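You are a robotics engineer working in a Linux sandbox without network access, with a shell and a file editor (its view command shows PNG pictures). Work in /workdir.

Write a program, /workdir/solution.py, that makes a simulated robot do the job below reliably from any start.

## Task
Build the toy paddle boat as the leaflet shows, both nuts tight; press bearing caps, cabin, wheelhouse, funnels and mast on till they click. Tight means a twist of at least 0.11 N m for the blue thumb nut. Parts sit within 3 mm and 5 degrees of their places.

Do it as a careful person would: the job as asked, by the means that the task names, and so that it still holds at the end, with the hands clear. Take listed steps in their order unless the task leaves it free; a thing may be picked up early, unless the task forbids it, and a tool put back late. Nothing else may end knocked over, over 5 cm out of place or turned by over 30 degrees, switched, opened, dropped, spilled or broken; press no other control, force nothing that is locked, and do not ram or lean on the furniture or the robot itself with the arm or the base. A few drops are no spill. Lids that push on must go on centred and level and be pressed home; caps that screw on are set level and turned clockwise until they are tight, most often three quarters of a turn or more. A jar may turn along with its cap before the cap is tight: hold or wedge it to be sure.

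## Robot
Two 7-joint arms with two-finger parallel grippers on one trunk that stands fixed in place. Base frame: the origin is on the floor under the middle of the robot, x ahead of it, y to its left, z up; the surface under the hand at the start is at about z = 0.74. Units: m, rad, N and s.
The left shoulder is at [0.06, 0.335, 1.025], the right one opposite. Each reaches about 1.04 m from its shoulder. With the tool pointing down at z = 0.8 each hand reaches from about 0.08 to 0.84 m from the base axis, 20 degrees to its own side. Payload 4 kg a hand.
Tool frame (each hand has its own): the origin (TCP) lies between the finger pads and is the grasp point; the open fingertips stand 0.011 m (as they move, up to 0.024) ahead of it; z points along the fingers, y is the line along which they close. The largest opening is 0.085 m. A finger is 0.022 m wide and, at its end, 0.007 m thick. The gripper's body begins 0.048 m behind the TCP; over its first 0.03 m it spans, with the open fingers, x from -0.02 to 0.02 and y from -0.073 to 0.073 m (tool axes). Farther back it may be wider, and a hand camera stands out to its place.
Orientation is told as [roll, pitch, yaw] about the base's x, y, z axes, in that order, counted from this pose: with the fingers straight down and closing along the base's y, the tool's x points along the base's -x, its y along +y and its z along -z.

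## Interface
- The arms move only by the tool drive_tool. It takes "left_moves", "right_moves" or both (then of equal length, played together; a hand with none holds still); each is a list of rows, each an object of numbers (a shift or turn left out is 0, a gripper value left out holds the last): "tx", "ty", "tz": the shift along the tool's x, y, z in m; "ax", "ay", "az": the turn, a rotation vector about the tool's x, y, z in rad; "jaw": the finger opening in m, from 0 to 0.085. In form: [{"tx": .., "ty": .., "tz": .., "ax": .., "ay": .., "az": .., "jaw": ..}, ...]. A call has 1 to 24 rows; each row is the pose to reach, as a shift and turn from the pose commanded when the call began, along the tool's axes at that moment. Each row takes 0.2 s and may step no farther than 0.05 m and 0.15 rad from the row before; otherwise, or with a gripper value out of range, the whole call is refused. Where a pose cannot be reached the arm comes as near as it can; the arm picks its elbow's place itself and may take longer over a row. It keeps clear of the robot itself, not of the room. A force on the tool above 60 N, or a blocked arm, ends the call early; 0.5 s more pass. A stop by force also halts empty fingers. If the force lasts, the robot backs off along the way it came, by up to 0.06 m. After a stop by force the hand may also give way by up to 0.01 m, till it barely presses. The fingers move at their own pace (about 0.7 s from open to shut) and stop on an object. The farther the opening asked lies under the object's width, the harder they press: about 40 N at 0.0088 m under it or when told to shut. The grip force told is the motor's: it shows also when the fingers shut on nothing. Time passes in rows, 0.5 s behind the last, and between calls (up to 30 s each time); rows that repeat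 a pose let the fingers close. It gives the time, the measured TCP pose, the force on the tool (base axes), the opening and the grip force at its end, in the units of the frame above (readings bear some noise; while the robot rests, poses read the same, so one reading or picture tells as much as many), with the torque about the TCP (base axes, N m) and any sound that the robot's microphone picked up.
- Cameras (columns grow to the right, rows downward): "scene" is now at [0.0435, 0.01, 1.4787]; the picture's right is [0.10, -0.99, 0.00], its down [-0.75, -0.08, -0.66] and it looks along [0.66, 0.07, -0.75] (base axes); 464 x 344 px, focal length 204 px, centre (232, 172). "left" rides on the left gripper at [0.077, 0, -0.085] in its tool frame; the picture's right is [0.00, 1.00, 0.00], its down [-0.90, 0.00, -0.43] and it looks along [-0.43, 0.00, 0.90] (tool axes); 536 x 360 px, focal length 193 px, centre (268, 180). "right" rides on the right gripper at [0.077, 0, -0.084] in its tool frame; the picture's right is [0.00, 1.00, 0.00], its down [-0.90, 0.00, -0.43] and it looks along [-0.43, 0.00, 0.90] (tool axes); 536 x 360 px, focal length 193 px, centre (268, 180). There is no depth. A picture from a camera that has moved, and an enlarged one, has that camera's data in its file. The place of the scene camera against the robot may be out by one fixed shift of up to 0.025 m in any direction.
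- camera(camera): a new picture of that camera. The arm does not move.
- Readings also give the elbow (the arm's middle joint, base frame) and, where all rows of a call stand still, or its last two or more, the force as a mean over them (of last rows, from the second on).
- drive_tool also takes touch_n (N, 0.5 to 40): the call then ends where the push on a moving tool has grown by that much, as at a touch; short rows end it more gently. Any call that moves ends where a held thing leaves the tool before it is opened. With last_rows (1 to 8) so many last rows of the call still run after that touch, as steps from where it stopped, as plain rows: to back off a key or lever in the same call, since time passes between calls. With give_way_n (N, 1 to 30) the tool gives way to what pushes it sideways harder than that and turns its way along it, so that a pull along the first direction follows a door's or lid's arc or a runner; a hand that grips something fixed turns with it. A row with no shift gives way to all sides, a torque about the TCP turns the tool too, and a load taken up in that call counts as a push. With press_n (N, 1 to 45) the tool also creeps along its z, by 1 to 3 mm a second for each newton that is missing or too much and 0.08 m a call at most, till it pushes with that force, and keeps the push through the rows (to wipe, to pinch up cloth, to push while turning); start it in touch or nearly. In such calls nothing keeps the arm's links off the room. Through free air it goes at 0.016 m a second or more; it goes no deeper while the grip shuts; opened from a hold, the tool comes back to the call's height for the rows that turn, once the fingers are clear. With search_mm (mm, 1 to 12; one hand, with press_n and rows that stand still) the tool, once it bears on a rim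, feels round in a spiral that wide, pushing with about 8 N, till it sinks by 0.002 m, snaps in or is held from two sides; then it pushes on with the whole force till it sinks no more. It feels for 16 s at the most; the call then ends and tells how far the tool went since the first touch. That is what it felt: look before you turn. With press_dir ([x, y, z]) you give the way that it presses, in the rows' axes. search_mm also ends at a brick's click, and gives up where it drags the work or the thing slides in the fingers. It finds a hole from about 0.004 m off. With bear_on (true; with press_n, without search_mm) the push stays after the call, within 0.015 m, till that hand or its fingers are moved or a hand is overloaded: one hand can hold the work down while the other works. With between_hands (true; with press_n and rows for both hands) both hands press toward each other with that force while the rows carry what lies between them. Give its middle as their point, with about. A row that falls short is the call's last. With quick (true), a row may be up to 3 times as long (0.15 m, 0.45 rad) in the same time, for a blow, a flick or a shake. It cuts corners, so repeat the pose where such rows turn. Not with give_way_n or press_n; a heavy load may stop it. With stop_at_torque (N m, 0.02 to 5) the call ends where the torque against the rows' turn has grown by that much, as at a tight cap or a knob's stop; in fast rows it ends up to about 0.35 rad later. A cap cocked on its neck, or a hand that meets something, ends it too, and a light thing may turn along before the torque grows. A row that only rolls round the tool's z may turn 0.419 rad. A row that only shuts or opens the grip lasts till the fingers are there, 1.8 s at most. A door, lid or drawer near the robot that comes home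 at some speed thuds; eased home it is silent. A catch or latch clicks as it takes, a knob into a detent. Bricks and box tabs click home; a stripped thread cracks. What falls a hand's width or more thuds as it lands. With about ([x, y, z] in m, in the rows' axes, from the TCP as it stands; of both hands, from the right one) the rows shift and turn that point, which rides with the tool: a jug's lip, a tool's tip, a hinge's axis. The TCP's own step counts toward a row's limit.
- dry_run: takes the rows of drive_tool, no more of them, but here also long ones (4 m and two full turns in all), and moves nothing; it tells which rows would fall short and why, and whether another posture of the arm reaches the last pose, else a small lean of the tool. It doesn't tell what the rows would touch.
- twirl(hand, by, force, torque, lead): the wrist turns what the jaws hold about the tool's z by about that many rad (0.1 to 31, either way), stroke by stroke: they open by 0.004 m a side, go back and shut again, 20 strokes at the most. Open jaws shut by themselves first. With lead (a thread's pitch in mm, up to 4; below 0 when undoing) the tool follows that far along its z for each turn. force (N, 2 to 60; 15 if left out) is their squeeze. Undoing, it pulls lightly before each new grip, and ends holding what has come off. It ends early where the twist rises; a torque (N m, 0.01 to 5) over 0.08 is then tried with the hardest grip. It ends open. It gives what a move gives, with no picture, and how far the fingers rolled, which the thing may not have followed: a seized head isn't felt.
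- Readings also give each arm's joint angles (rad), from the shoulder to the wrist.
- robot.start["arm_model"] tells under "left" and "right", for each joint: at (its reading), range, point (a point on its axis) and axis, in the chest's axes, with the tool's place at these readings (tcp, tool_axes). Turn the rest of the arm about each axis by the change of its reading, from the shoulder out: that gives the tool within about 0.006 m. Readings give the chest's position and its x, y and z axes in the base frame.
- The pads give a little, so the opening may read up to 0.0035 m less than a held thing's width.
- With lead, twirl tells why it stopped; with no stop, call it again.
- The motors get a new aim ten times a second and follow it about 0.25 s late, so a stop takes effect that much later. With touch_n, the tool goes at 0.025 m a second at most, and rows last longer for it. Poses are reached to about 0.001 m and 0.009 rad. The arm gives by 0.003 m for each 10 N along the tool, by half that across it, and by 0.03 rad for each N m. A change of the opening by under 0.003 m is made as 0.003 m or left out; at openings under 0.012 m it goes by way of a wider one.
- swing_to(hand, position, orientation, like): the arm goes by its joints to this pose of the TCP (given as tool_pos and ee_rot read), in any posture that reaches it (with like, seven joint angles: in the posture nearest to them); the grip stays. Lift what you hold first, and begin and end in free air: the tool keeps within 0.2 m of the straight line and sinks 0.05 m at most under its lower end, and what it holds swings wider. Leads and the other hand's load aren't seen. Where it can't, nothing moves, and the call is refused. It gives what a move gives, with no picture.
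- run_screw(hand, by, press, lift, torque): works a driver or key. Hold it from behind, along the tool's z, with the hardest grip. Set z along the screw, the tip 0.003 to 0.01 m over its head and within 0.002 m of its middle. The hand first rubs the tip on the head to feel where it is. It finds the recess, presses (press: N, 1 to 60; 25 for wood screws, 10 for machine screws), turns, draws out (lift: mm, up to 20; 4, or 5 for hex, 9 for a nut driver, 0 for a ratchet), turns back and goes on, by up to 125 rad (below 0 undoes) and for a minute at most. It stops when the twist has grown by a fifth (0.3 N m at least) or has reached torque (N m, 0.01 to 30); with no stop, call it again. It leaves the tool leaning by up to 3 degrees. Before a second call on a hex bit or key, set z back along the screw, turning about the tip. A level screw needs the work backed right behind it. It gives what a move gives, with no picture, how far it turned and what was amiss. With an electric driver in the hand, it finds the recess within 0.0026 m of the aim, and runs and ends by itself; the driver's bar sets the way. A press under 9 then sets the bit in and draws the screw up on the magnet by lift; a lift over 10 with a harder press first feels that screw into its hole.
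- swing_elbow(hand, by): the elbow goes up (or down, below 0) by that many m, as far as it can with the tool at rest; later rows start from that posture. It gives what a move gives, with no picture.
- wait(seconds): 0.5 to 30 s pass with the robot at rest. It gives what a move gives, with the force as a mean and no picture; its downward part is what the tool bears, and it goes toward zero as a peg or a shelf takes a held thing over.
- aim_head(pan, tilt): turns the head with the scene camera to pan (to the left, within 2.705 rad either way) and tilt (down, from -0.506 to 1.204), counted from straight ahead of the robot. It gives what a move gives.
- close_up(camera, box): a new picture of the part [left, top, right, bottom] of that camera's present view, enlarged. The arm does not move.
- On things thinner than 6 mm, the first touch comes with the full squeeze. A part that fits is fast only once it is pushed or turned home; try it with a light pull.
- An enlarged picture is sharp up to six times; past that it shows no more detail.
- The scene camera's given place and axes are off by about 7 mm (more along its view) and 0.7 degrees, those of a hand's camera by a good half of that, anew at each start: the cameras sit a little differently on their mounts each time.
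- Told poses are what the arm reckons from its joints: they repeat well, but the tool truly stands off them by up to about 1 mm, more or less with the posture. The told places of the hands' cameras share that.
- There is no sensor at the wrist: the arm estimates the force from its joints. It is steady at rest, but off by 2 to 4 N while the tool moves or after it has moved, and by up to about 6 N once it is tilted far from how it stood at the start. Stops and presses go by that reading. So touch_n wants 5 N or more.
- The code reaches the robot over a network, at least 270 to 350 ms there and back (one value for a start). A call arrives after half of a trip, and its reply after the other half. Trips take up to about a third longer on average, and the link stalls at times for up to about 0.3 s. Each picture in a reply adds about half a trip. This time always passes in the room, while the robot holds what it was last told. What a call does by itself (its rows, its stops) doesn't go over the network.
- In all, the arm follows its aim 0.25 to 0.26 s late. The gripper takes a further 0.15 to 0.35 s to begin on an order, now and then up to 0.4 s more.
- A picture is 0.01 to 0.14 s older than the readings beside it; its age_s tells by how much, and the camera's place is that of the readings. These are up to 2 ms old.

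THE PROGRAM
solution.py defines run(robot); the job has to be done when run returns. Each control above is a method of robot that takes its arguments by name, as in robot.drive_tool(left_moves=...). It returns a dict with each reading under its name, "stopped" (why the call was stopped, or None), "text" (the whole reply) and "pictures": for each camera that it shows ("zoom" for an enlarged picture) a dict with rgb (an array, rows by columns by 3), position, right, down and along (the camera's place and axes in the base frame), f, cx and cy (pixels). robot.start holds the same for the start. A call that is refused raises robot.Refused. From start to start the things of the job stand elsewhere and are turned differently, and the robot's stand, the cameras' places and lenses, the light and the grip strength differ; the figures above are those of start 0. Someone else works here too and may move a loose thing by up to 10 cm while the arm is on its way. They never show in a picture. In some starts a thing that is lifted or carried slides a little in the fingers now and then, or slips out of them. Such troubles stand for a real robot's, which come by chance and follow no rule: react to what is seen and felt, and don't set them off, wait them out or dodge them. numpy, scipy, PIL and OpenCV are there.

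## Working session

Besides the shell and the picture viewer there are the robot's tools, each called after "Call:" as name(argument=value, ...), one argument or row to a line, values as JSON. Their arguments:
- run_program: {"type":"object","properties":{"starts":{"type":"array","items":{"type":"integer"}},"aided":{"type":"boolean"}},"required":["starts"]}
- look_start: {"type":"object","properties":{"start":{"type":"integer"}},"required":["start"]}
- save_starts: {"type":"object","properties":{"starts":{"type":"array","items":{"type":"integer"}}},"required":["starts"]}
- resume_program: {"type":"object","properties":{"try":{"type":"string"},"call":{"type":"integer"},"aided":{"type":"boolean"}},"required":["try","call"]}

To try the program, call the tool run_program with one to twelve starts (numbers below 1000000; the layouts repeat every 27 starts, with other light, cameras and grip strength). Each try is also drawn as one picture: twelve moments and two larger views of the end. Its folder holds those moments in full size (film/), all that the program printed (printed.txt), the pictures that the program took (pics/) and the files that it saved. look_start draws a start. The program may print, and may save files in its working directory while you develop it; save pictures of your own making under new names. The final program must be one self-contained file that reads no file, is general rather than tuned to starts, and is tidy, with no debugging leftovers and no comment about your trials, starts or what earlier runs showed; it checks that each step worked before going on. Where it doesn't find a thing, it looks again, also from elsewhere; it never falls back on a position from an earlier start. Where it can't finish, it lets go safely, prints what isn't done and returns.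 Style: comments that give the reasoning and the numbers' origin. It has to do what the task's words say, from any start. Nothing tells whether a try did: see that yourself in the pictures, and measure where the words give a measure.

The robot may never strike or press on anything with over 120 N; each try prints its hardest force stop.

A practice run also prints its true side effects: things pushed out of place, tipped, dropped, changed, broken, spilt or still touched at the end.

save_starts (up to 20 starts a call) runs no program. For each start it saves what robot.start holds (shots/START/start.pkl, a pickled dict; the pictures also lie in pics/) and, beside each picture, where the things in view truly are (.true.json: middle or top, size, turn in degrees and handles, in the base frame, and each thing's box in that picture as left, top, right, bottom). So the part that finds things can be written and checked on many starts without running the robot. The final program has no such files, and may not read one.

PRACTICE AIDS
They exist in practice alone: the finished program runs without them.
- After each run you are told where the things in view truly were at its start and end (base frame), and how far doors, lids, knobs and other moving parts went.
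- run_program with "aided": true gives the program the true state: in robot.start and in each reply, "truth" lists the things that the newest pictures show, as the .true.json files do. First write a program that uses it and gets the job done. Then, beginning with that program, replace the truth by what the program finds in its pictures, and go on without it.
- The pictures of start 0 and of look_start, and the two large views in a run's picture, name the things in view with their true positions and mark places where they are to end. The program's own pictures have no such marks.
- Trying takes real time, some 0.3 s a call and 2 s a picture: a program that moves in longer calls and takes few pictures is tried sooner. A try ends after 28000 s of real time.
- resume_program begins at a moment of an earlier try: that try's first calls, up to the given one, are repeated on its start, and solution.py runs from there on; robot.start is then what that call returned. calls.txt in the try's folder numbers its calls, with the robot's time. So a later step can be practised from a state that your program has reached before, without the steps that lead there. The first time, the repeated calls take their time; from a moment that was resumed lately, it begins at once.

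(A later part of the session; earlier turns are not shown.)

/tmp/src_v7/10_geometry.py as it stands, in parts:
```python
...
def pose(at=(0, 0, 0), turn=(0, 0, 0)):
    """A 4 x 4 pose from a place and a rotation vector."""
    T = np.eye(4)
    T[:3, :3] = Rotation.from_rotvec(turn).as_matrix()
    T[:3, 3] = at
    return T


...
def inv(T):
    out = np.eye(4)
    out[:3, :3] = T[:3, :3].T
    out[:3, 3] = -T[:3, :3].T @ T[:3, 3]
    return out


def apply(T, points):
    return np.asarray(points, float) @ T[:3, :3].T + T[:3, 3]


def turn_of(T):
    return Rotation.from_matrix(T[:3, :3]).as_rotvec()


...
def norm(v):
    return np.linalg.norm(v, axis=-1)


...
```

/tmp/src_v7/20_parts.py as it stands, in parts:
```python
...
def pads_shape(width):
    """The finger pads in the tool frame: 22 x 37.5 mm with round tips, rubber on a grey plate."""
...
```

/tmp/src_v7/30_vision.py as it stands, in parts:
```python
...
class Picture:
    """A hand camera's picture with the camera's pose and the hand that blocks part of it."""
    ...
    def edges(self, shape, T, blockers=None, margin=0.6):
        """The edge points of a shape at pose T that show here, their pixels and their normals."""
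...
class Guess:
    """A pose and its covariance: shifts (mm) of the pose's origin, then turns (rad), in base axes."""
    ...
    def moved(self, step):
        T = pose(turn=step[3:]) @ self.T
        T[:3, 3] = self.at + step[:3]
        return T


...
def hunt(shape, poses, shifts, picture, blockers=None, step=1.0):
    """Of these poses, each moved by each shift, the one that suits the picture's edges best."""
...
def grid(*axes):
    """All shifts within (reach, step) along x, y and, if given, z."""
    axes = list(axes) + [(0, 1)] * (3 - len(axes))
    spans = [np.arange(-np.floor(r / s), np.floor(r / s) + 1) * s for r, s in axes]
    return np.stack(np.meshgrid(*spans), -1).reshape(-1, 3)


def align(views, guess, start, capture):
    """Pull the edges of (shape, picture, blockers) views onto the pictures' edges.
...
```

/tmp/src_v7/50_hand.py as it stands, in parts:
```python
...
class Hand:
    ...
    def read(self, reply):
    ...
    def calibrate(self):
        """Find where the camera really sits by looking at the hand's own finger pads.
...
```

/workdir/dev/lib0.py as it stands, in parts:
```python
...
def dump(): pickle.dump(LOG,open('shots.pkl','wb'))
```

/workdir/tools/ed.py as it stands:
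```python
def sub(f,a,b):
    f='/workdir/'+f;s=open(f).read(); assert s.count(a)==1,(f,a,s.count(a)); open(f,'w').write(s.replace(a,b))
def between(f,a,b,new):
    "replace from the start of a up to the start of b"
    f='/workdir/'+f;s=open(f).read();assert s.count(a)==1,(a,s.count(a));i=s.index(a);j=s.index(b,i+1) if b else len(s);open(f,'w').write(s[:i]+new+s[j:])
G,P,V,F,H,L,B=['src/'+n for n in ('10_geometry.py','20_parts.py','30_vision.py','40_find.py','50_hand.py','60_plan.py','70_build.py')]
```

```bash
cd /workdir; free -m; ls -la runs/035_start{163,166,171,175,177} 2>&1 | grep -v ck_ | head -60; cat runs/035_start175/log.txt | cut -c1-150 | head -40; tail -8 runs/035_start177/log.txt | cut -c1-200; tail -3 runs/035_start177/calls.txt; dmesg 2>/dev/null | tail -5
```

```text
               total        used        free      shared  buff/cache   available
Mem:            3984         278        3793          13          73        3706
Swap:              0           0           0
runs/035_start163:
total 400
drwxr-xr-x   4 agent agent   4096 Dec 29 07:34 .
drwxr-xr-x 127 agent agent   4096 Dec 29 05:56 ..
drwxr-xr-x   2 agent agent  36864 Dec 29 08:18 .link
-rw-r--r--   1 agent agent  70459 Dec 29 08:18 log.txt
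drwxr-xr-x   2 agent agent  20480 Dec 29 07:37 pics
-rw-r--r--   1 agent agent    261 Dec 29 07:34 printed.txt
-rw-r--r--   1 agent agent 115001 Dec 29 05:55 solution.py

runs/035_start166:
total 376
drwxr-xr-x   4 agent agent   4096 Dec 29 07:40 .
drwxr-xr-x 127 agent agent   4096 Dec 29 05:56 ..
drwxr-xr-x   2 agent agent  36864 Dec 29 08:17 .link
-rw-r--r--   1 agent agent  74603 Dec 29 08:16 log.txt
drwxr-xr-x   2 agent agent  16384 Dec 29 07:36 pics
-rw-r--r--   1 agent agent    189 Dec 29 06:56 printed.txt
-rw-r--r--   1 agent agent 115001 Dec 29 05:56 solution.py

runs/035_start171:
total 428
drwxr-xr-x   4 agent agent   4096 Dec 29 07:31 .
drwxr-xr-x 127 agent agent   4096 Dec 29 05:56 ..
drwxr-xr-x   2 agent agent  36864 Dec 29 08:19 .link
-rw-r--r--   1 agent agent  84203 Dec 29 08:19 log.txt
drwxr-xr-x   2 agent agent  20480 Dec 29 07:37 pics
-rw-r--r--   1 agent agent    264 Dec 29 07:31 printed.txt
-rw-r--r--   1 agent agent 115001 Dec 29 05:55 solution.py

runs/035_start175:
total 11108
drwxr-xr-x   4 agent agent    4096 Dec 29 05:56 .
drwxr-xr-x 127 agent agent    4096 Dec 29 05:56 ..
-rw-r--r--   1 agent agent  115147 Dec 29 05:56 calls.pkl
-rw-r--r--   1 agent agent     621 Jan  1  1970 calls.txt
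drwxr-xr-x   2 agent agent    4096 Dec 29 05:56 film
-rw-r--r--   1 agent agent 1212439 Jan  1  1970 film.png
-rw-r--r--   1 agent agent    2631 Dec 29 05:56 log.txt
drwxr-xr-x   2 agent agent    4096 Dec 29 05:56 pics
-rw-r--r--   1 agent agent     401 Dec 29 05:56 printed.txt
-rw-r--r--   1 agent agent 9888146 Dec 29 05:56 shots.pkl
-rw-r--r--   1 agent agent  115001 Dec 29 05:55 solution.py

runs/035_start177:
total 1872
drwxr-xr-x   4 agent agent    4096 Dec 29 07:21 .
drwxr-xr-x 127 agent agent    4096 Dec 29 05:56 ..
-rw-r--r--   1 agent agent   19362 Jan  1  1970 calls.txt
drwxr-xr-x   2 agent agent    4096 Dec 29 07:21 film
-rw-r--r--   1 agent agent 1479916 Jan  1  1970 film.png
-rw-r--r--   1 agent agent   83571 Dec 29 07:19 log.txt
drwxr-xr-x   2 agent agent   36864 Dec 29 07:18 pics
-rw-r--r--   1 agent agent     434 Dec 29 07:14 printed.txt
-rw-r--r--   1 agent agent  115001 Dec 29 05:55 solution.py
  #1 l drive n=20 d=[-175.1, 37.3, -8.9, -2660.7] jaw=0.085 -> [ 673.1  253.6 1028.1] F [1.5, -0.9, -2.3] Tz 0.12 w 85.1 0.1  
  #2 l drive n=4 d=[19.9, -15.1, 10.8, -409.6] jaw=0.085 -> [ 700.3  259.8 1030.3] F [1.3, -0.8, -2.9] Tz -0.01 w 85.1 0.0  
  #3 picture 0 zoom 2.0
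  #4 l drive n=3 d=[0.0, 0.0, 0.0, 0.0] jaw=0.085 -> [ 700.2  259.8 1030.4] F [1.4, -0.8, -2.9] Tz -0.01 w 85.1 0.1  
  #5 picture 1 zoom 3.7
  #6 picture 2 zoom 3.7
  #7 l drive n=3 d=[0.0, 0.0, 0.0, 0.0] jaw=0.025 -> [ 700.2  259.8 1030.5] F [1.4, -0.8, -2.9] Tz -0.02 w 24.4 0.0  
  #8 picture 3 zoom 4.3
  #9 l drive n=3 d=[0.0, 0.0, 0.0, 0.0] jaw=0.085 -> [ 700.2  259.8 1030.5] F [1.5, -0.8, -2.9] Tz -0.02 w 85.1 0.0  
  #10 picture 4 zoom 1.0
  #11 r drive n=20 d=[-198.5, 8.6, 18.4, 2663.5] jaw=0.085 -> [ 669.6 -262.2 1032. ] F [-1.4, -0.8, 0.3] Tz 0.12 w 85.1 0.1  
  #12 r drive n=4 d=[24.1, 8.6, 16.0, 409.4] jaw=0.085 -> [ 700.  -260.1 1030.4] F [-2.5, -2.2, 1.8] Tz 0.11 w 85.1 0.0  
  #13 picture 5 zoom 2.0
  #14 r drive n=3 d=[0.0, 0.0, 0.0, 0.0] jaw=0.085 -> [ 699.9 -260.2 1030.5] F [-2.5, -2.3, 1.8] Tz 0.12 w 85.1 0.0  
  #15 picture 6 zoom 3.5
  #16 picture 7 zoom 3.5
  #17 r drive n=3 d=[0.0, 0.0, 0.0, 0.0] jaw=0.025 -> [ 699.9 -260.2 1030.5] F [-2.6, -2.2, 1.8] Tz 0.12 w 25.5 0.1  
  #18 picture 8 zoom 4.1
  #19 r drive n=3 d=[-0.0, 80.0, 0.1, -0.5] jaw=0.085 -> [ 699.8 -340.1 1030.2] F [-2.5, 1.3, 1.3] Tz 0.0 w 85.1 0.0  
  #20 picture 9 zoom 2.0
  #21 r drive n=3 d=[0.0, 0.0, 0.0, 0.0] jaw=0.085 -> [ 699.7 -340.5 1030. ] F [-2.0, 1.1, 1.7] Tz 0.0 w 85.1 0.0  
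  #22 picture 10 zoom 3.5
  #23 picture 11 zoom 3.5
  #24 r drive n=3 d=[0.0, 0.0, 0.0, 0.0] jaw=0.025 -> [ 699.7 -340.5 1030. ] F [-2.0, 1.1, 1.7] Tz 0.0 w 24.8 0.0  
  #25 picture 12 zoom 4.1
  #26 r drive n=6 d=[-0.1, -160.0, -0.1, -0.5] jaw=0.085 -> [ 699.8 -180.1 1029.6] F [-1.9, 1.3, 2.1] Tz -0.17 w 85.1 0.1  
  #27 picture 13 zoom 2.0
  #28 r drive n=3 d=[0.0, 0.0, 0.0, 0.0] jaw=0.085 -> [ 699.7 -180.5 1029.9] F [-2.0, 1.3, 2.2] Tz -0.17 w 85.1 0.1  
  #29 picture 14 zoom 3.5
  #30 picture 15 zoom 3.5
  #31 r drive n=3 d=[0.0, 0.0, 0.0, 0.0] jaw=0.025 -> [ 699.7 -180.5 1029.9] F [-2.0, 1.3, 2.2] Tz -0.18 w 25.2 0.1  
  #32 picture 16 zoom 4.1
Traceback (most recent call last):
  File "solution.py", line 2140, in run
    try: _run(spy)
         ~~~~^^^^^
  File "solution.py", line 2086, in run
    b=Builder(robot);b.get_ready()
                     ~~~~~~~~~~~^^
  File "solution.py", line 1465, in get_ready
  #870 picture 438 zoom 2.8
876 1758.0 s close_up
877 1764.7 s close_up
878 1768.1 s drive_tool
```

```bash
cd /workdir; cat dev/tcal.py; cat tools/shots.py; python3 tools/shots.py 035_start175 4 0.8 0 1 2 3 5 6 7 8 9 10 11 12
```

```text
exec(open('/workdir/dev/off.py').read())
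class Fake(Hand):
    def __init__(s,shots):
        s.shots=list(shots);s.T=shots[0]['tool'];s.mount=inv(s.T)@shots[0]['camera'];s.told=s.mount.copy();s.width=shots[0]['width'];s.seen=[]
    def set_jaw(s,w): s.T=s.shots[0]['tool'];s.width=s.shots[0]['width']
    def look(s,*a,**k):
        d=s.shots.pop(0);s.T=d['tool'];p=Picture(d,s.T@s.mount,s.T,d['width']);s.seen.append(p);return p
ims=[]
for run in sys.argv[1:]:
    S=pickle.load(open(f'/workdir/runs/{run}/shots.pkl','rb'))
    for i in (0,5):
        if len(S)<i+4: continue
        h=Fake(S[i:i+4]);sup=h.calibrate();d=inv(h.told)@h.mount
        per=[]
        for p in h.seen[1:]:
            p.camera,p.eye=h.mount,h.mount[:3,3]
            _,px,n=p.edges(pads_shape(p.width),np.eye(4),[]);st,off=p.profiles(px,n,3)
            per.append(((st*(np.abs(off)<1.3)).max(1)>3.5).mean())
            if sup<0.75:
                im=cv2.resize(p.rgb.astype('u1'),None,fx=1.5,fy=1.5,interpolation=cv2.INTER_CUBIC)
                for q in px: im[int((q[1]+.5)*1.5),int((q[0]+.5)*1.5)]=(0,255,0)
                ims.append(im)
        print(run,S[i]['hand'],round(sup,2),d[:3,3],turn_of(d)*1000,np.array(per),round(S[i]['f']/2,1))
if ims: show(ims[:4],2)
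import sys,pickle,numpy as np,cv2
# usage: shots.py run cols scale idx...   (pictures are shown turned by 180 degrees)
S=pickle.load(open(f'/workdir/runs/{sys.argv[1]}/shots.pkl','rb'))
cols=int(sys.argv[2]);sc=float(sys.argv[3])
idx=[]
for a in sys.argv[4:]:
    if ':' in a: i,j=a.split(':');idx+=list(range(int(i),min(int(j),len(S))))
    else: idx.append(int(a))
ims=[]
for i in idx:
    im=np.zeros((360,536,3),np.uint8);x=S[i]['rgb'][:360,:536];im[:x.shape[0],:x.shape[1]]=x
    im=cv2.resize(im,None,fx=sc,fy=sc,interpolation=cv2.INTER_CUBIC if sc>1 else cv2.INTER_AREA)
    for m,c in zip(S[i].get('marks',[]),((0,255,0),(255,0,255),(0,255,255))):
        for q in m: im[min(int((q[1]+.5)*sc),im.shape[0]-1),min(int((q[0]+.5)*sc),im.shape[1]-1)]=c
    cv2.putText(im,f"{i} {S[i]['tag']}",(4,16),0,0.55,(255,255,0),1);ims.append(im)
while len(ims)%cols: ims.append(ims[0]*0)
cv2.imwrite('/workdir/view/a.png',np.vstack([np.hstack(ims[i:i+cols]) for i in range(0,len(ims),cols)])[:,:,::-1])
print(len(S))
17
```

View /workdir/view/a.png

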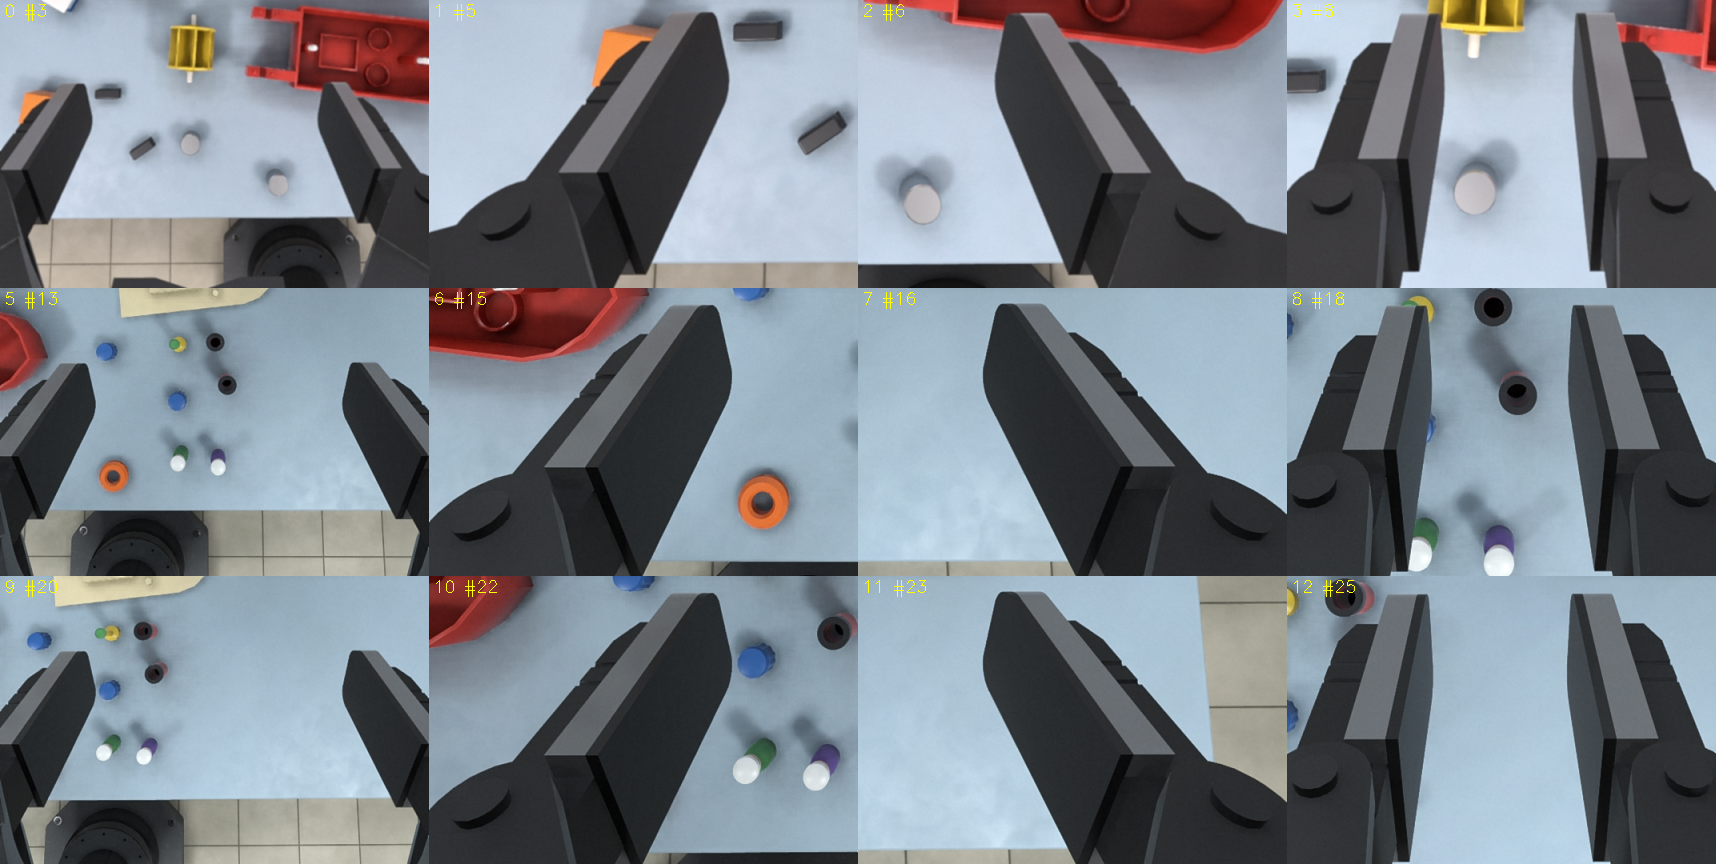

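```bash
cd /workdir; export OMP_NUM_THREADS=1; for s in 163 166 171; do echo == $s; cat runs/035_start$s/printed.txt; tail -6 runs/035_start$s/log.txt | cut -c1-200; done; ps aux | head -20; sed -i "s/show(ims\[:4\],2)/show(ims[:4],2,'b')/" dev/tcal.py; python3 dev/tcal.py 035_start175
```

```text
== 163
Trouble with the weight: the boat is not where it was.
Trouble with the weight: the fingers did not close on the weight.
Trouble with the weight: the boat is not where it was.
Trouble with the float: let go on purpose.
Trouble with the ring: let go on purpose.
*    pose 0.166 -18.993 111.831 [646.46 -57.66 791.8 ]
*    pose 0.137 -45.481 68.425 [646.47 -57.66 791.74]
*    pose 0.148 -67.497 108.799 [645.96 -57.16 793.81]
*    pose 0.119 -64.747 71.429 [646.06 -57.28 793.7 ]
* sight ring [653.15 -31.04 760.  ] [644.5  -57.68 786.49] 0.621 [-0.35  0.33  0.88] [646.43 -57.56 792.88] 781.781
* rescue ring right 25.346 Pinch(axis=1, width=34.0, point=(0, 0, 5), slack=(0, 0, 0)) 46.0 take [ 0.29  0.24 -0.93] 2.415 put [ 0.68  0.   -0.73] 0.524 [798.56 120.   740.  ] [-0.  0.  1.]
== 166
Trouble with the float: the boat is not where it was.
Trouble with the deck: the boat is not where it was.
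Trouble with the nut: let go on purpose.
Trouble with the nut: let go on purpose.
  #558 r drive n=3 d=[39.9, 0.6, -57.5, 0.0] -> [617.3 -30.9 864.3] F [1.0, 0.0, 0.7] Tz 0.17 w 0.0 21.6  
  #559 r drive n=2 d=[7.9, 1.5, -11.0, -4.1] -> [619.1 -30.8 877.9] F [2.2, 0.2, 1.5] Tz 0.18 w 0.0 21.6  
  #560 r drive n=12 d=[-262.9, 11.9, -342.4, 1235.9] -> [ 520.4 -430.5 1009.8] F [0.9, -1.0, -0.2] Tz 0.14 w 0.0 21.8  
== checkpoint step 8 call 560
* === step 9 purple sailor
* plan purple sailor right 5.846 17.4 29.4 tilt 0.149 yaw 0.262 1.042
== 171
Trouble with the weight: let go on purpose.
Trouble with the weight: the fingers did not close on the weight.
Trouble with the float: the boat is not where it was.
Trouble with the cap: the boat is not where it was.
Trouble with the wheelhouse: let go on purpose.
*    pose 0.001 60.689 177.959 [ 743.44 -159.81  758.78]
*    pose 0.001 38.332 169.347 [ 744.61 -159.99  755.17]
*    pose 0.0 -22.397 174.82 [ 744.52 -160.    758.59]
* sight wheelhouse [ 743.57 -160.    757.5 ] [ 733.07 -160.    741.5 ] 0.483 [-0.01 -0.    1.  ] [ 744.31 -160.76  757.64] 740.0
* recovered wheelhouse
* plan wheelhouse right 4.174 31.9 43.9 tilt 0.149 yaw 0.268 0.186
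USER       PID %CPU %MEM    VSZ   RSS TTY      STAT START   TIME COMMAND
root         1  0.4  0.3  67312 14800 ?        S<Ll 02:36   1:44 /process_api --firecracker-init --addr 0.0.0.0:2024 --max-ws-buffer-size 32768 --block-local-connections --log-vsock-port 5002 --control-vsock-port 5001 --listen-vsock-port 2024 --tcp-readiness-only --auth-required
root         2  0.0  0.0      0     0 ?        S    02:36   0:00 [kthreadd]
root         3  0.0  0.0      0     0 ?        S    02:36   0:00 [pool_workqueue_release]
root         4  0.0  0.0      0     0 ?        I<   02:36   0:00 [kworker/R-rcu_gp]
root         5  0.0  0.0      0     0 ?        I<   02:36   0:00 [kworker/R-sync_wq]
root         6  0.0  0.0      0     0 ?        I<   02:36   0:00 [kworker/R-kvfree_rcu_reclaim]
root         7  0.0  0.0      0     0 ?        I<   02:36   0:00 [kworker/R-slub_flushwq]
root         8  0.0  0.0      0     0 ?        I<   02:36   0:00 [kworker/R-netns]
root        10  0.0  0.0      0     0 ?        I<   02:36   0:00 [kworker/0:0H-kblockd]
root        13  0.0  0.0      0     0 ?        I<   02:36   0:00 [kworker/R-mm_percpu_wq]
root        14  0.0  0.0      0     0 ?        S    02:36   0:00 [ksoftirqd/0]
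root        15  0.0  0.0      0     0 ?        I    02:36   0:02 [rcu_preempt]
root        16  0.0  0.0      0     0 ?        S    02:36   0:00 [rcu_exp_par_gp_kthread_worker/0]
root        17  0.0  0.0      0     0 ?        S    02:36   0:00 [rcu_exp_gp_kthread_worker]
root        18  0.0  0.0      0     0 ?        S    02:36   0:00 [migration/0]
root        19  0.0  0.0      0     0 ?        I<   02:36   0:00 [kworker/R-vmap_drain]
root        20  0.0  0.0      0     0 ?        I<   02:36   0:00 [kworker/R-vmap_drain_helpers]
root        21  0.0  0.0      0     0 ?        S    02:36   0:00 [cpuhp/0]
root        22  0.0  0.0      0     0 ?        S    02:36   0:00 [cpuhp/1]
035_start175 left 0.95 [ 2.81 -1.07  4.19] [0.47 4.93 0.15] [0.94 0.91 0.98] 193.4
035_start175 right 0.69 [-0.81  4.86 14.24] [-1.12 -4.51  2.3 ] [0.68 0.73 0.66] 193.4
```

View /workdir/view/b.png

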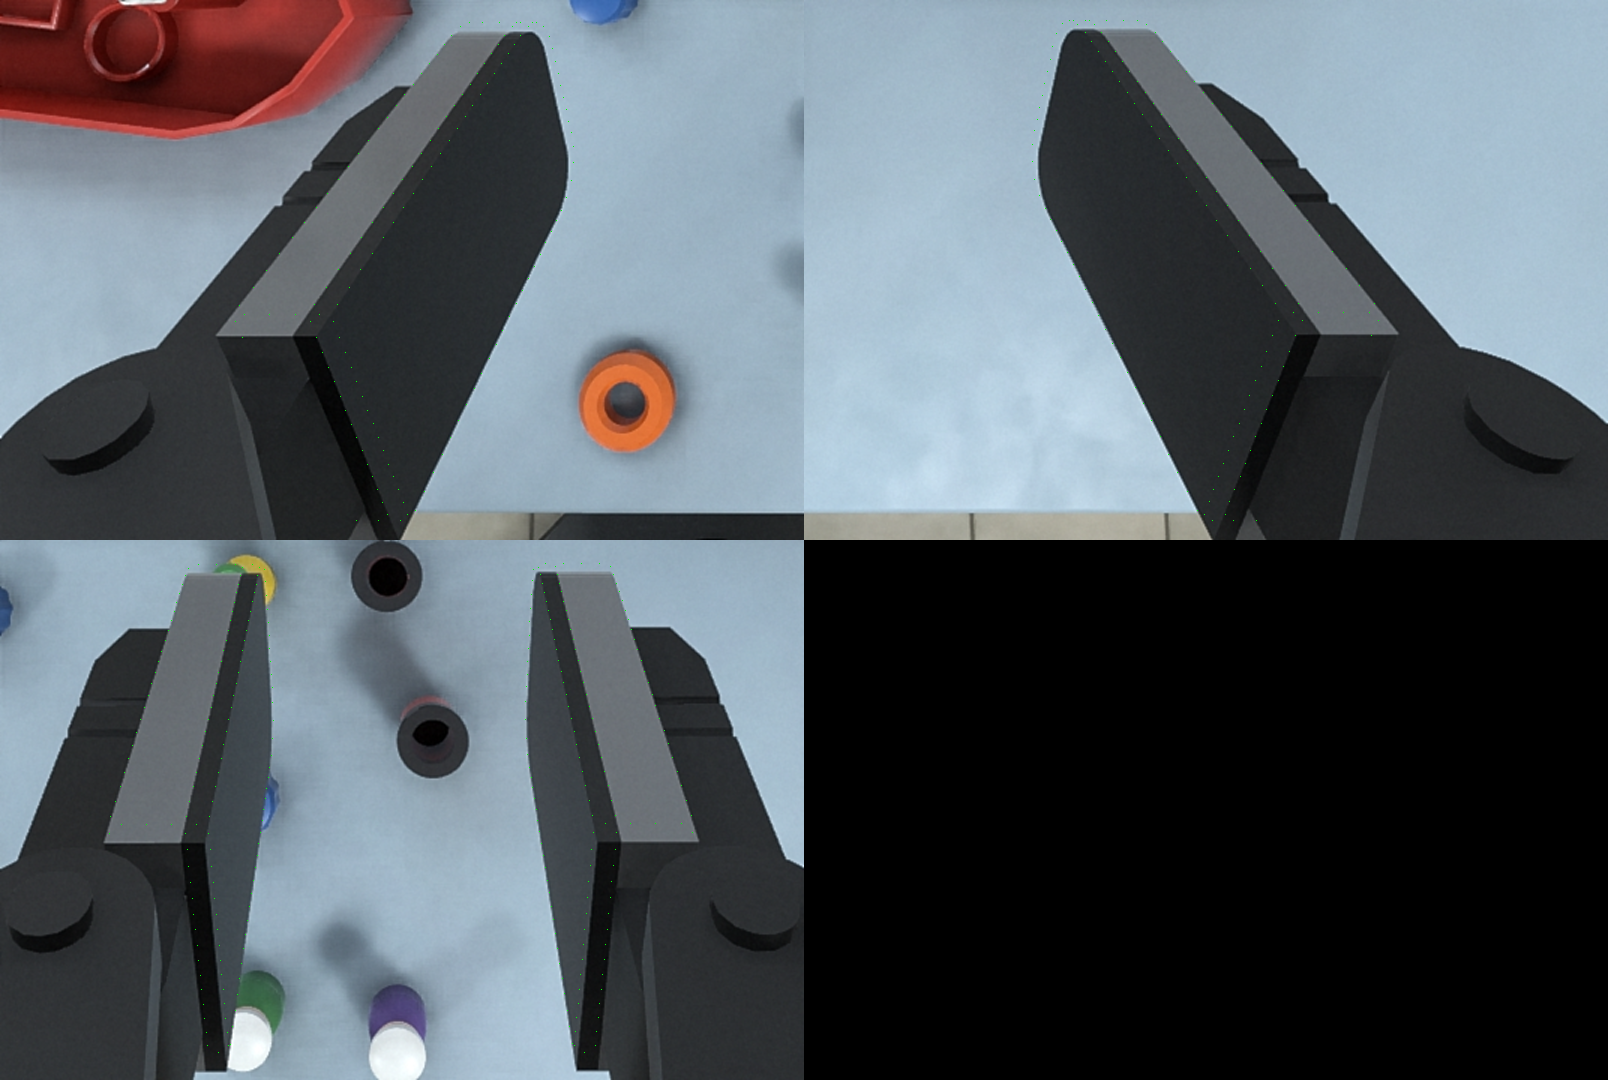

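```bash
cd /workdir; export OMP_NUM_THREADS=1; ls -la runs/*/shots.pkl | awk '{print $5,$9}' | awk '$1>5e6' | wc -l; cat > /tmp/t5.py <<'EOF'
exec(open('/workdir/dev/off.py').read())
import os
# true mount error from the logged cameras: told (picture 0 / 5) against calibrated (picture 4 / 9)
out=[]
for f in sorted(glob.glob('/workdir/runs/0[123]*/shots.pkl')):
    S=pickle.load(open(f,'rb'))
    if len(S)<10 or S[0]['tag']!='#3' or abs(S[0]['f']/193.4-2)>.4 or '034' in f: continue
    pickle.dump(S[:17],open('/tmp/cal_'+f.split('/')[-2]+'.pkl','wb'))
    for i in (0,5):
        a,b=[inv(S[k]['tool'])@S[k]['camera'] for k in (i,i+4)];d=inv(a)@b
        if S[i+4]['f']<250: out.append(np.r_[d[:3,3],turn_of(d)*1000]);print(f.split('/')[-2],out[-1],a[:3,3])
print(np.std(out,0),np.abs(out).max(0),len(out))
EOF
python3 /tmp/t5.py
```

```text
32
013_start2 [ 0.49 -0.33 -1.38 -7.21 -1.25 -2.9 ] [ 77.04  -1.55 -82.95]
013_start2 [ 1.43  2.16  4.59 -5.29  3.89 -3.96] [ 77.9   -0.23 -85.  ]
023_start54 [-0.61 -1.7   2.61 -6.35  5.43  7.98] [ 77.2   -0.95 -83.2 ]
023_start54 [-0.25  1.6  -2.44  9.14  3.    3.93] [ 77.33   0.07 -84.95]
035_start162 [ 1.42  5.43 -9.36 13.83  5.98  2.4 ] [ 76.44  -0.35 -82.85]
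035_start162 [-2.71  1.88  5.47 -0.32  2.02  3.79] [ 77.1  -0.6 -85. ]
035_start165 [-0.73  0.76 -5.59 -5.41  2.72 -6.41] [ 75.6   -0.15 -83.  ]
035_start165 [ 1.09 -2.97 -0.07 -6.9   4.22  1.41] [ 76.5   -0.63 -84.9 ]
035_start168 [ 0.44 -0.32 -1.19  4.76 -0.06 -2.6 ] [ 75.7  -0.9 -83. ]
035_start168 [-2.22 -0.17 -8.79 -5.91  0.69 -1.03] [ 77.1  -0.9 -84.8]
035_start169 [-0.91  0.67  2.72  6.54  1.36 -2.4 ] [ 78.2   -0.84 -83.  ]
035_start169 [ 0.89  5.65 -5.19 -3.2   3.07 -0.97] [ 77.83   0.4  -84.76]
035_start173 [ 0.49 -2.34 -0.13 -1.78  3.04 -3.2 ] [ 75.8    0.33 -82.9 ]
035_start173 [-1.07  3.31  3.27  1.64  4.33  0.13] [ 76.22  -0.8  -84.98]
035_start174 [ 1.38  1.38 -5.92  0.71 -3.2  -5.29] [ 76.84  -1.7  -82.45]
035_start174 [-0.54 -0.89 -0.35 -0.26 -5.73 -1.49] [ 77.83  -0.3  -85.26]
035_start175 [ 2.81 -1.07  4.19  0.47  4.93  0.15] [ 78.    -0.34 -83.2 ]
035_start180 [ 2.61 -2.72 -2.39 -7.14  3.42  6.75] [ 76.     0.85 -83.2 ]
035_start180 [-3.7   0.18 -0.94 -2.83 -1.71  0.58] [ 76.3  -0.7 -84.9]
[1.66 2.37 4.26 5.78 3.02 3.75] [ 3.7   5.65  9.36 13.83  5.98  7.98] 19
```

```bash
cd /workdir; export OMP_NUM_THREADS=1; cat > /tmp/e4.py <<'EOF'
exec(open('/workdir/tools/ed.py').read())
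between(H,"""        The told mount is several""","""        pictures = []
        for width, sides""",'''        The told mount is off by some 4 mm, and by more along its view; the pads, wide open and nearly
        shut, give it to about 0.1 mm at the fingertips, which is where it matters.
        """
        pads = pads_shape(self.width)
        wide = self.look(apply(self.T, pads.edges[:, :3]), most=1.6)
        shifts = grid((16, 1.3), (16, 1.3), (30, 1.3)) @ wide.camera[:3, :3].T
        coarse = hunt(pads, [self.T], shifts, wide, [], 1.3)
        guess = Guess(coarse, [6, 6, 6, 0.012, 0.012, 0.012])
        step = align([(pads, wide, [])], guess, coarse, capture=1.5)[0]
        self.mount = inv(guess.moved(step)) @ self.T @ self.mount
''')
EOF
python3 /tmp/e4.py; cat > dev/tcal2.py <<'EOF'
exec(open('/workdir/dev/off.py').read())
class Fake(Hand):
    def __init__(s,shots,err):
        s.shots=list(shots);s.T=shots[0]['tool'];s.told=inv(s.T)@shots[0]['camera'];s.mount=s.told@err;s.width=shots[0]['width'];s.seen=[]
    def set_jaw(s,w): s.T=s.shots[0]['tool'];s.width=s.shots[0]['width']
    def look(s,*a,**k):
        d=s.shots.pop(0);s.T=d['tool'];p=Picture(d,s.T@s.mount,s.T,d['width']);s.seen.append(p);return p
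rng=np.random.default_rng(1)
for f in sorted(glob.glob('/tmp/cal_*.pkl'))[int(sys.argv[1])::2]:
    S=pickle.load(open(f,'rb'))
    for i in (0,5,9,13) if '175' in f else (0,5):
        h=Fake(S[i:i+4],np.eye(4));t0=time.time();sup=h.calibrate();M=h.mount;d=inv(h.told)@M;o=[];t0=time.time()-t0
        for k in range(5):
            e=d@pose(rng.uniform(-1,1,3)*(11,11,25),rng.normal(0,.007,3));g=Fake(S[i:i+4],e);s=g.calibrate()
            o.append('%.2f/%.2f'%(s,norm((inv(M)@g.mount)[:3,3])))
        print(f[9:-4],i,'%.2f'%sup,d[:3,3],turn_of(d)*1000,*o,'%.1fs'%t0,flush=True)
EOF
python3 dev/tcal2.py 0 > /tmp/o0 & python3 dev/tcal2.py 1 > /tmp/o1; wait; cat /tmp/o0 /tmp/o1 | sort
```

```text
013_start2 0 0.89 [ 0.49 -0.33 -1.38] [-7.21 -1.25 -2.9 ] 0.89/0.01 0.89/0.00 0.89/0.00 0.89/0.01 0.89/0.00 0.9s
013_start2 5 0.91 [1.43 2.16 4.59] [-5.29  3.89 -3.96] 0.91/0.00 0.91/0.00 0.91/0.00 0.91/0.00 0.91/0.00 0.8s
023_start54 0 0.95 [-0.61 -1.7   2.61] [-6.35  5.43  7.98] 0.95/0.00 0.95/0.00 0.95/0.00 0.95/0.00 0.95/0.00 0.9s
023_start54 5 0.89 [-0.25  1.6  -2.44] [9.14 3.   3.93] 0.89/0.01 0.89/0.00 0.89/0.00 0.89/0.00 0.89/0.00 0.8s
035_start162 0 0.96 [ 1.42  5.43 -9.36] [13.83  5.98  2.4 ] 0.96/0.00 0.96/0.00 0.96/0.01 0.96/0.00 0.96/0.00 0.7s
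035_start162 5 0.99 [-2.71  1.88  5.47] [-0.32  2.02  3.79] 0.99/0.00 0.99/0.00 0.99/0.00 0.99/0.00 0.99/0.00 0.7s
035_start165 0 0.92 [-0.73  0.76 -5.59] [-5.41  2.71 -6.41] 0.92/0.00 0.92/0.00 0.92/0.00 0.92/0.00 0.92/0.00 0.8s
035_start165 5 0.93 [ 1.09 -2.97 -0.07] [-6.9   4.22  1.41] 0.93/0.00 0.64/2.16 0.93/0.00 0.93/0.00 0.93/0.00 0.7s
035_start168 0 0.95 [ 0.44 -0.32 -1.19] [ 4.76 -0.06 -2.6 ] 0.95/0.00 0.95/0.00 0.95/0.00 0.95/0.00 0.95/0.00 0.7s
035_start168 5 0.96 [-2.22 -0.17 -8.79] [-5.91  0.69 -1.03] 0.96/0.00 0.96/0.00 0.96/0.00 0.96/0.00 0.96/0.00 0.6s
035_start169 0 0.98 [-0.91  0.67  2.72] [ 6.54  1.36 -2.4 ] 0.98/0.00 0.98/0.00 0.98/0.00 0.98/0.00 0.98/0.00 0.7s
035_start169 5 0.95 [ 0.89  5.65 -5.19] [-3.21  3.07 -0.97] 0.95/0.00 0.95/0.00 0.95/0.00 0.95/0.00 0.95/0.00 0.7s
035_start173 0 0.94 [ 0.49 -2.34 -0.13] [-1.78  3.04 -3.2 ] 0.94/0.00 0.94/0.00 0.94/0.00 0.94/0.00 0.94/0.00 0.7s
035_start173 5 0.97 [-1.07  3.31  3.27] [1.64 4.33 0.13] 0.97/0.00 0.97/0.00 0.97/0.00 0.97/0.00 0.97/0.00 0.6s
035_start174 0 0.97 [ 1.38  1.38 -5.92] [ 0.71 -3.2  -5.29] 0.97/0.00 0.97/0.00 0.97/0.00 0.97/0.00 0.97/0.00 0.7s
035_start174 5 0.94 [-0.54 -0.89 -0.35] [-0.26 -5.73 -1.49] 0.94/0.00 0.94/0.00 0.94/0.00 0.94/0.00 0.94/0.00 0.6s
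035_start175 0 0.95 [ 2.81 -1.07  4.19] [0.47 4.93 0.15] 0.95/0.00 0.94/0.00 0.95/0.00 0.94/0.00 0.94/0.00 0.7s
035_start175 13 0.98 [-0.81  3.87 15.82] [-4.53 -4.37  2.48] 0.98/0.00 0.98/0.00 0.98/0.00 0.98/0.00 0.98/0.00 0.6s
035_start175 5 0.98 [-0.82  3.99 15.79] [-3.   -4.38  2.38] 0.98/0.00 0.98/0.00 0.98/0.00 0.98/0.00 0.98/0.00 0.7s
035_start175 9 0.95 [-0.8   3.95 15.83] [-3.62 -4.55  2.52] 0.95/0.00 0.95/0.00 0.95/0.00 0.95/0.00 0.95/0.00 0.6s
035_start180 0 0.98 [ 2.61 -2.72 -2.39] [-7.14  3.42  6.75] 0.98/0.00 0.98/0.00 0.98/0.00 0.98/0.00 0.98/0.00 0.7s
035_start180 5 0.95 [-3.7   0.18 -0.94] [-2.83 -1.71  0.59] 0.95/0.01 0.95/0.00 0.95/0.00 0.95/0.00 0.95/0.00 0.7s
```

```bash
cd /workdir && ls && ls runs | tail -20 && cat src/80_run.py && grep -n "def get_ready" -A70 src/70_build.py
```

```text
__pycache__
dev
pics
runs
shots
solution.py
src
start0
tools
view
034_start16
034_start17
034_start2
034_start3
034_start4
034_start5
034_start7
034_start9
035_start162
035_start163
035_start165
035_start166
035_start168
035_start169
035_start171
035_start173
035_start174
035_start175
035_start177
035_start180


def run(robot):
    builder = Builder(robot)
    jobs = []
    for step in STEPS:
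        jobs += [(builder.fit, step)] + [(builder.tighten, step)] * (step.fit == "screw")
    try:
        builder.get_ready()
        while jobs:
            builder.persist(*jobs[0])
            jobs.pop(0)
        print("The boat is built.")
    except (Trouble, robot.Refused) as trouble:
        print(f"Stopped: {trouble}. Not done:", ", ".join(f"{action.__name__} {step.kind}" for action, step in jobs))
    try:
        if builder.table:
            builder.free_hands()
    except (Trouble, robot.Refused) as trouble:
        print(f"The hands could not be parked: {trouble}.")
45:    def get_ready(self):
46-        """Calibrate both cameras and find the leaflet, the hull and the deck."""
47-        views = []
48-        for hand in self.hands:
49-            told = hand.mount
50-            for y in (260, 340, 180):       # each gives the fingers another background
51-                hand.mount = told
52-                hand.move(tool_pose((700, y * hand.sign, 1030), 0, 0.55), jaw=85)
53-                if hand.calibrate() > 0.7:
54-                    break
55-            else:
56-                raise Trouble(f"the {hand.side} camera doesn't show its fingers")
57-            hand.set_jaw(85)
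58-            views.append(hand.look())
59-        self.table = Table(find_leaflet(views))
60-        for hand, view in zip(self.hands, views):
61-            self.table.update(view, ("hull", "deck"))
62-            hand.table_tint = view.table_tint
63-            self.park(hand)
64-        self.survey()
65-
66-    def missing(self, kinds):
67-        return [kind for kind in kinds if len(self.table.of_kind(kind)) < self.table.left[kind]]
68-
69-    def survey(self, kinds=KINDS):
70-        """Look the table over, strip by strip, till these kinds have all been found; gives the views."""
71-        if not self.missing(kinds): return []  # dev
72-        left, right = self.hands
73-        views = []
74-        for hand, y, strips in ((left, 330, (370,)), (left, 120, (130,)), (right, -90, (-280, -60)),
75-                                (right, -330, (-280, -60)), (left, 400, (130, 480)), (left, 100, (370,))):
76-            if not self.missing(kinds):
77-                break
78-            self.use(hand)
79-            self.travel(hand, tool_pose((600, y, 1110), 0, 0.28), jaw=85)
80-            self.table.update(hand.look(), self.missing(("hull", "deck")))
81-            for strip, x in product(strips, (625, 835)):
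82-                picture = hand.look([(x - 125, strip - 190, TABLE_Z), (x + 125, strip + 190, TABLE_Z)])
83-                self.table.update(picture)
84-                views.append((picture, self.hiders(hand, picture) + [self.table.leaflet.body]))
85-        note("survey", self.missing(KINDS), " ".join("%s:%.2f(%d,%d)" % (t.kind[:6], t.score, *t.at[:2]) for t in self.table.things))
86-        return views
87-
88-    def find(self, kind):
89-        self.survey(["hull", kind])
90-        if not self.table.of_kind(kind):
91-            raise Trouble(f"the {kind} is not to be seen")
92-        return self.table.of_kind(kind)
93-
94-    @property
95-    def boat(self):
96-        if self.missing(["hull"]):
97-            raise Trouble("the hull is not to be seen")
98-        return self.table.of_kind("hull")[0]
99-
100-    def place_of(self, step):
101-        """Where a step's part belongs, in the boat's frame."""
102-        return next(T for kind, T in self.fitted if kind == step.on) @ step.place
103-
104-    def hiders(self, hand, picture):
105-        """Both hands and the held part, as things that block a picture."""
106-        other = self.other(hand)
107-        more = Shape().add(gripper_shape(other.width), other.T)
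108-        if hand.load:
109-            more.add(hand.load.shape, hand.T @ hand.load.T, solids_only=True)
110-        return [picture.hand, more]
111-
112-    def locate_boat(self, hand):
113-        """Measure the boat's pose afresh; it shifts a little with every push."""
114-        boat = self.boat
115-        picture = hand.look(boat.points)
```

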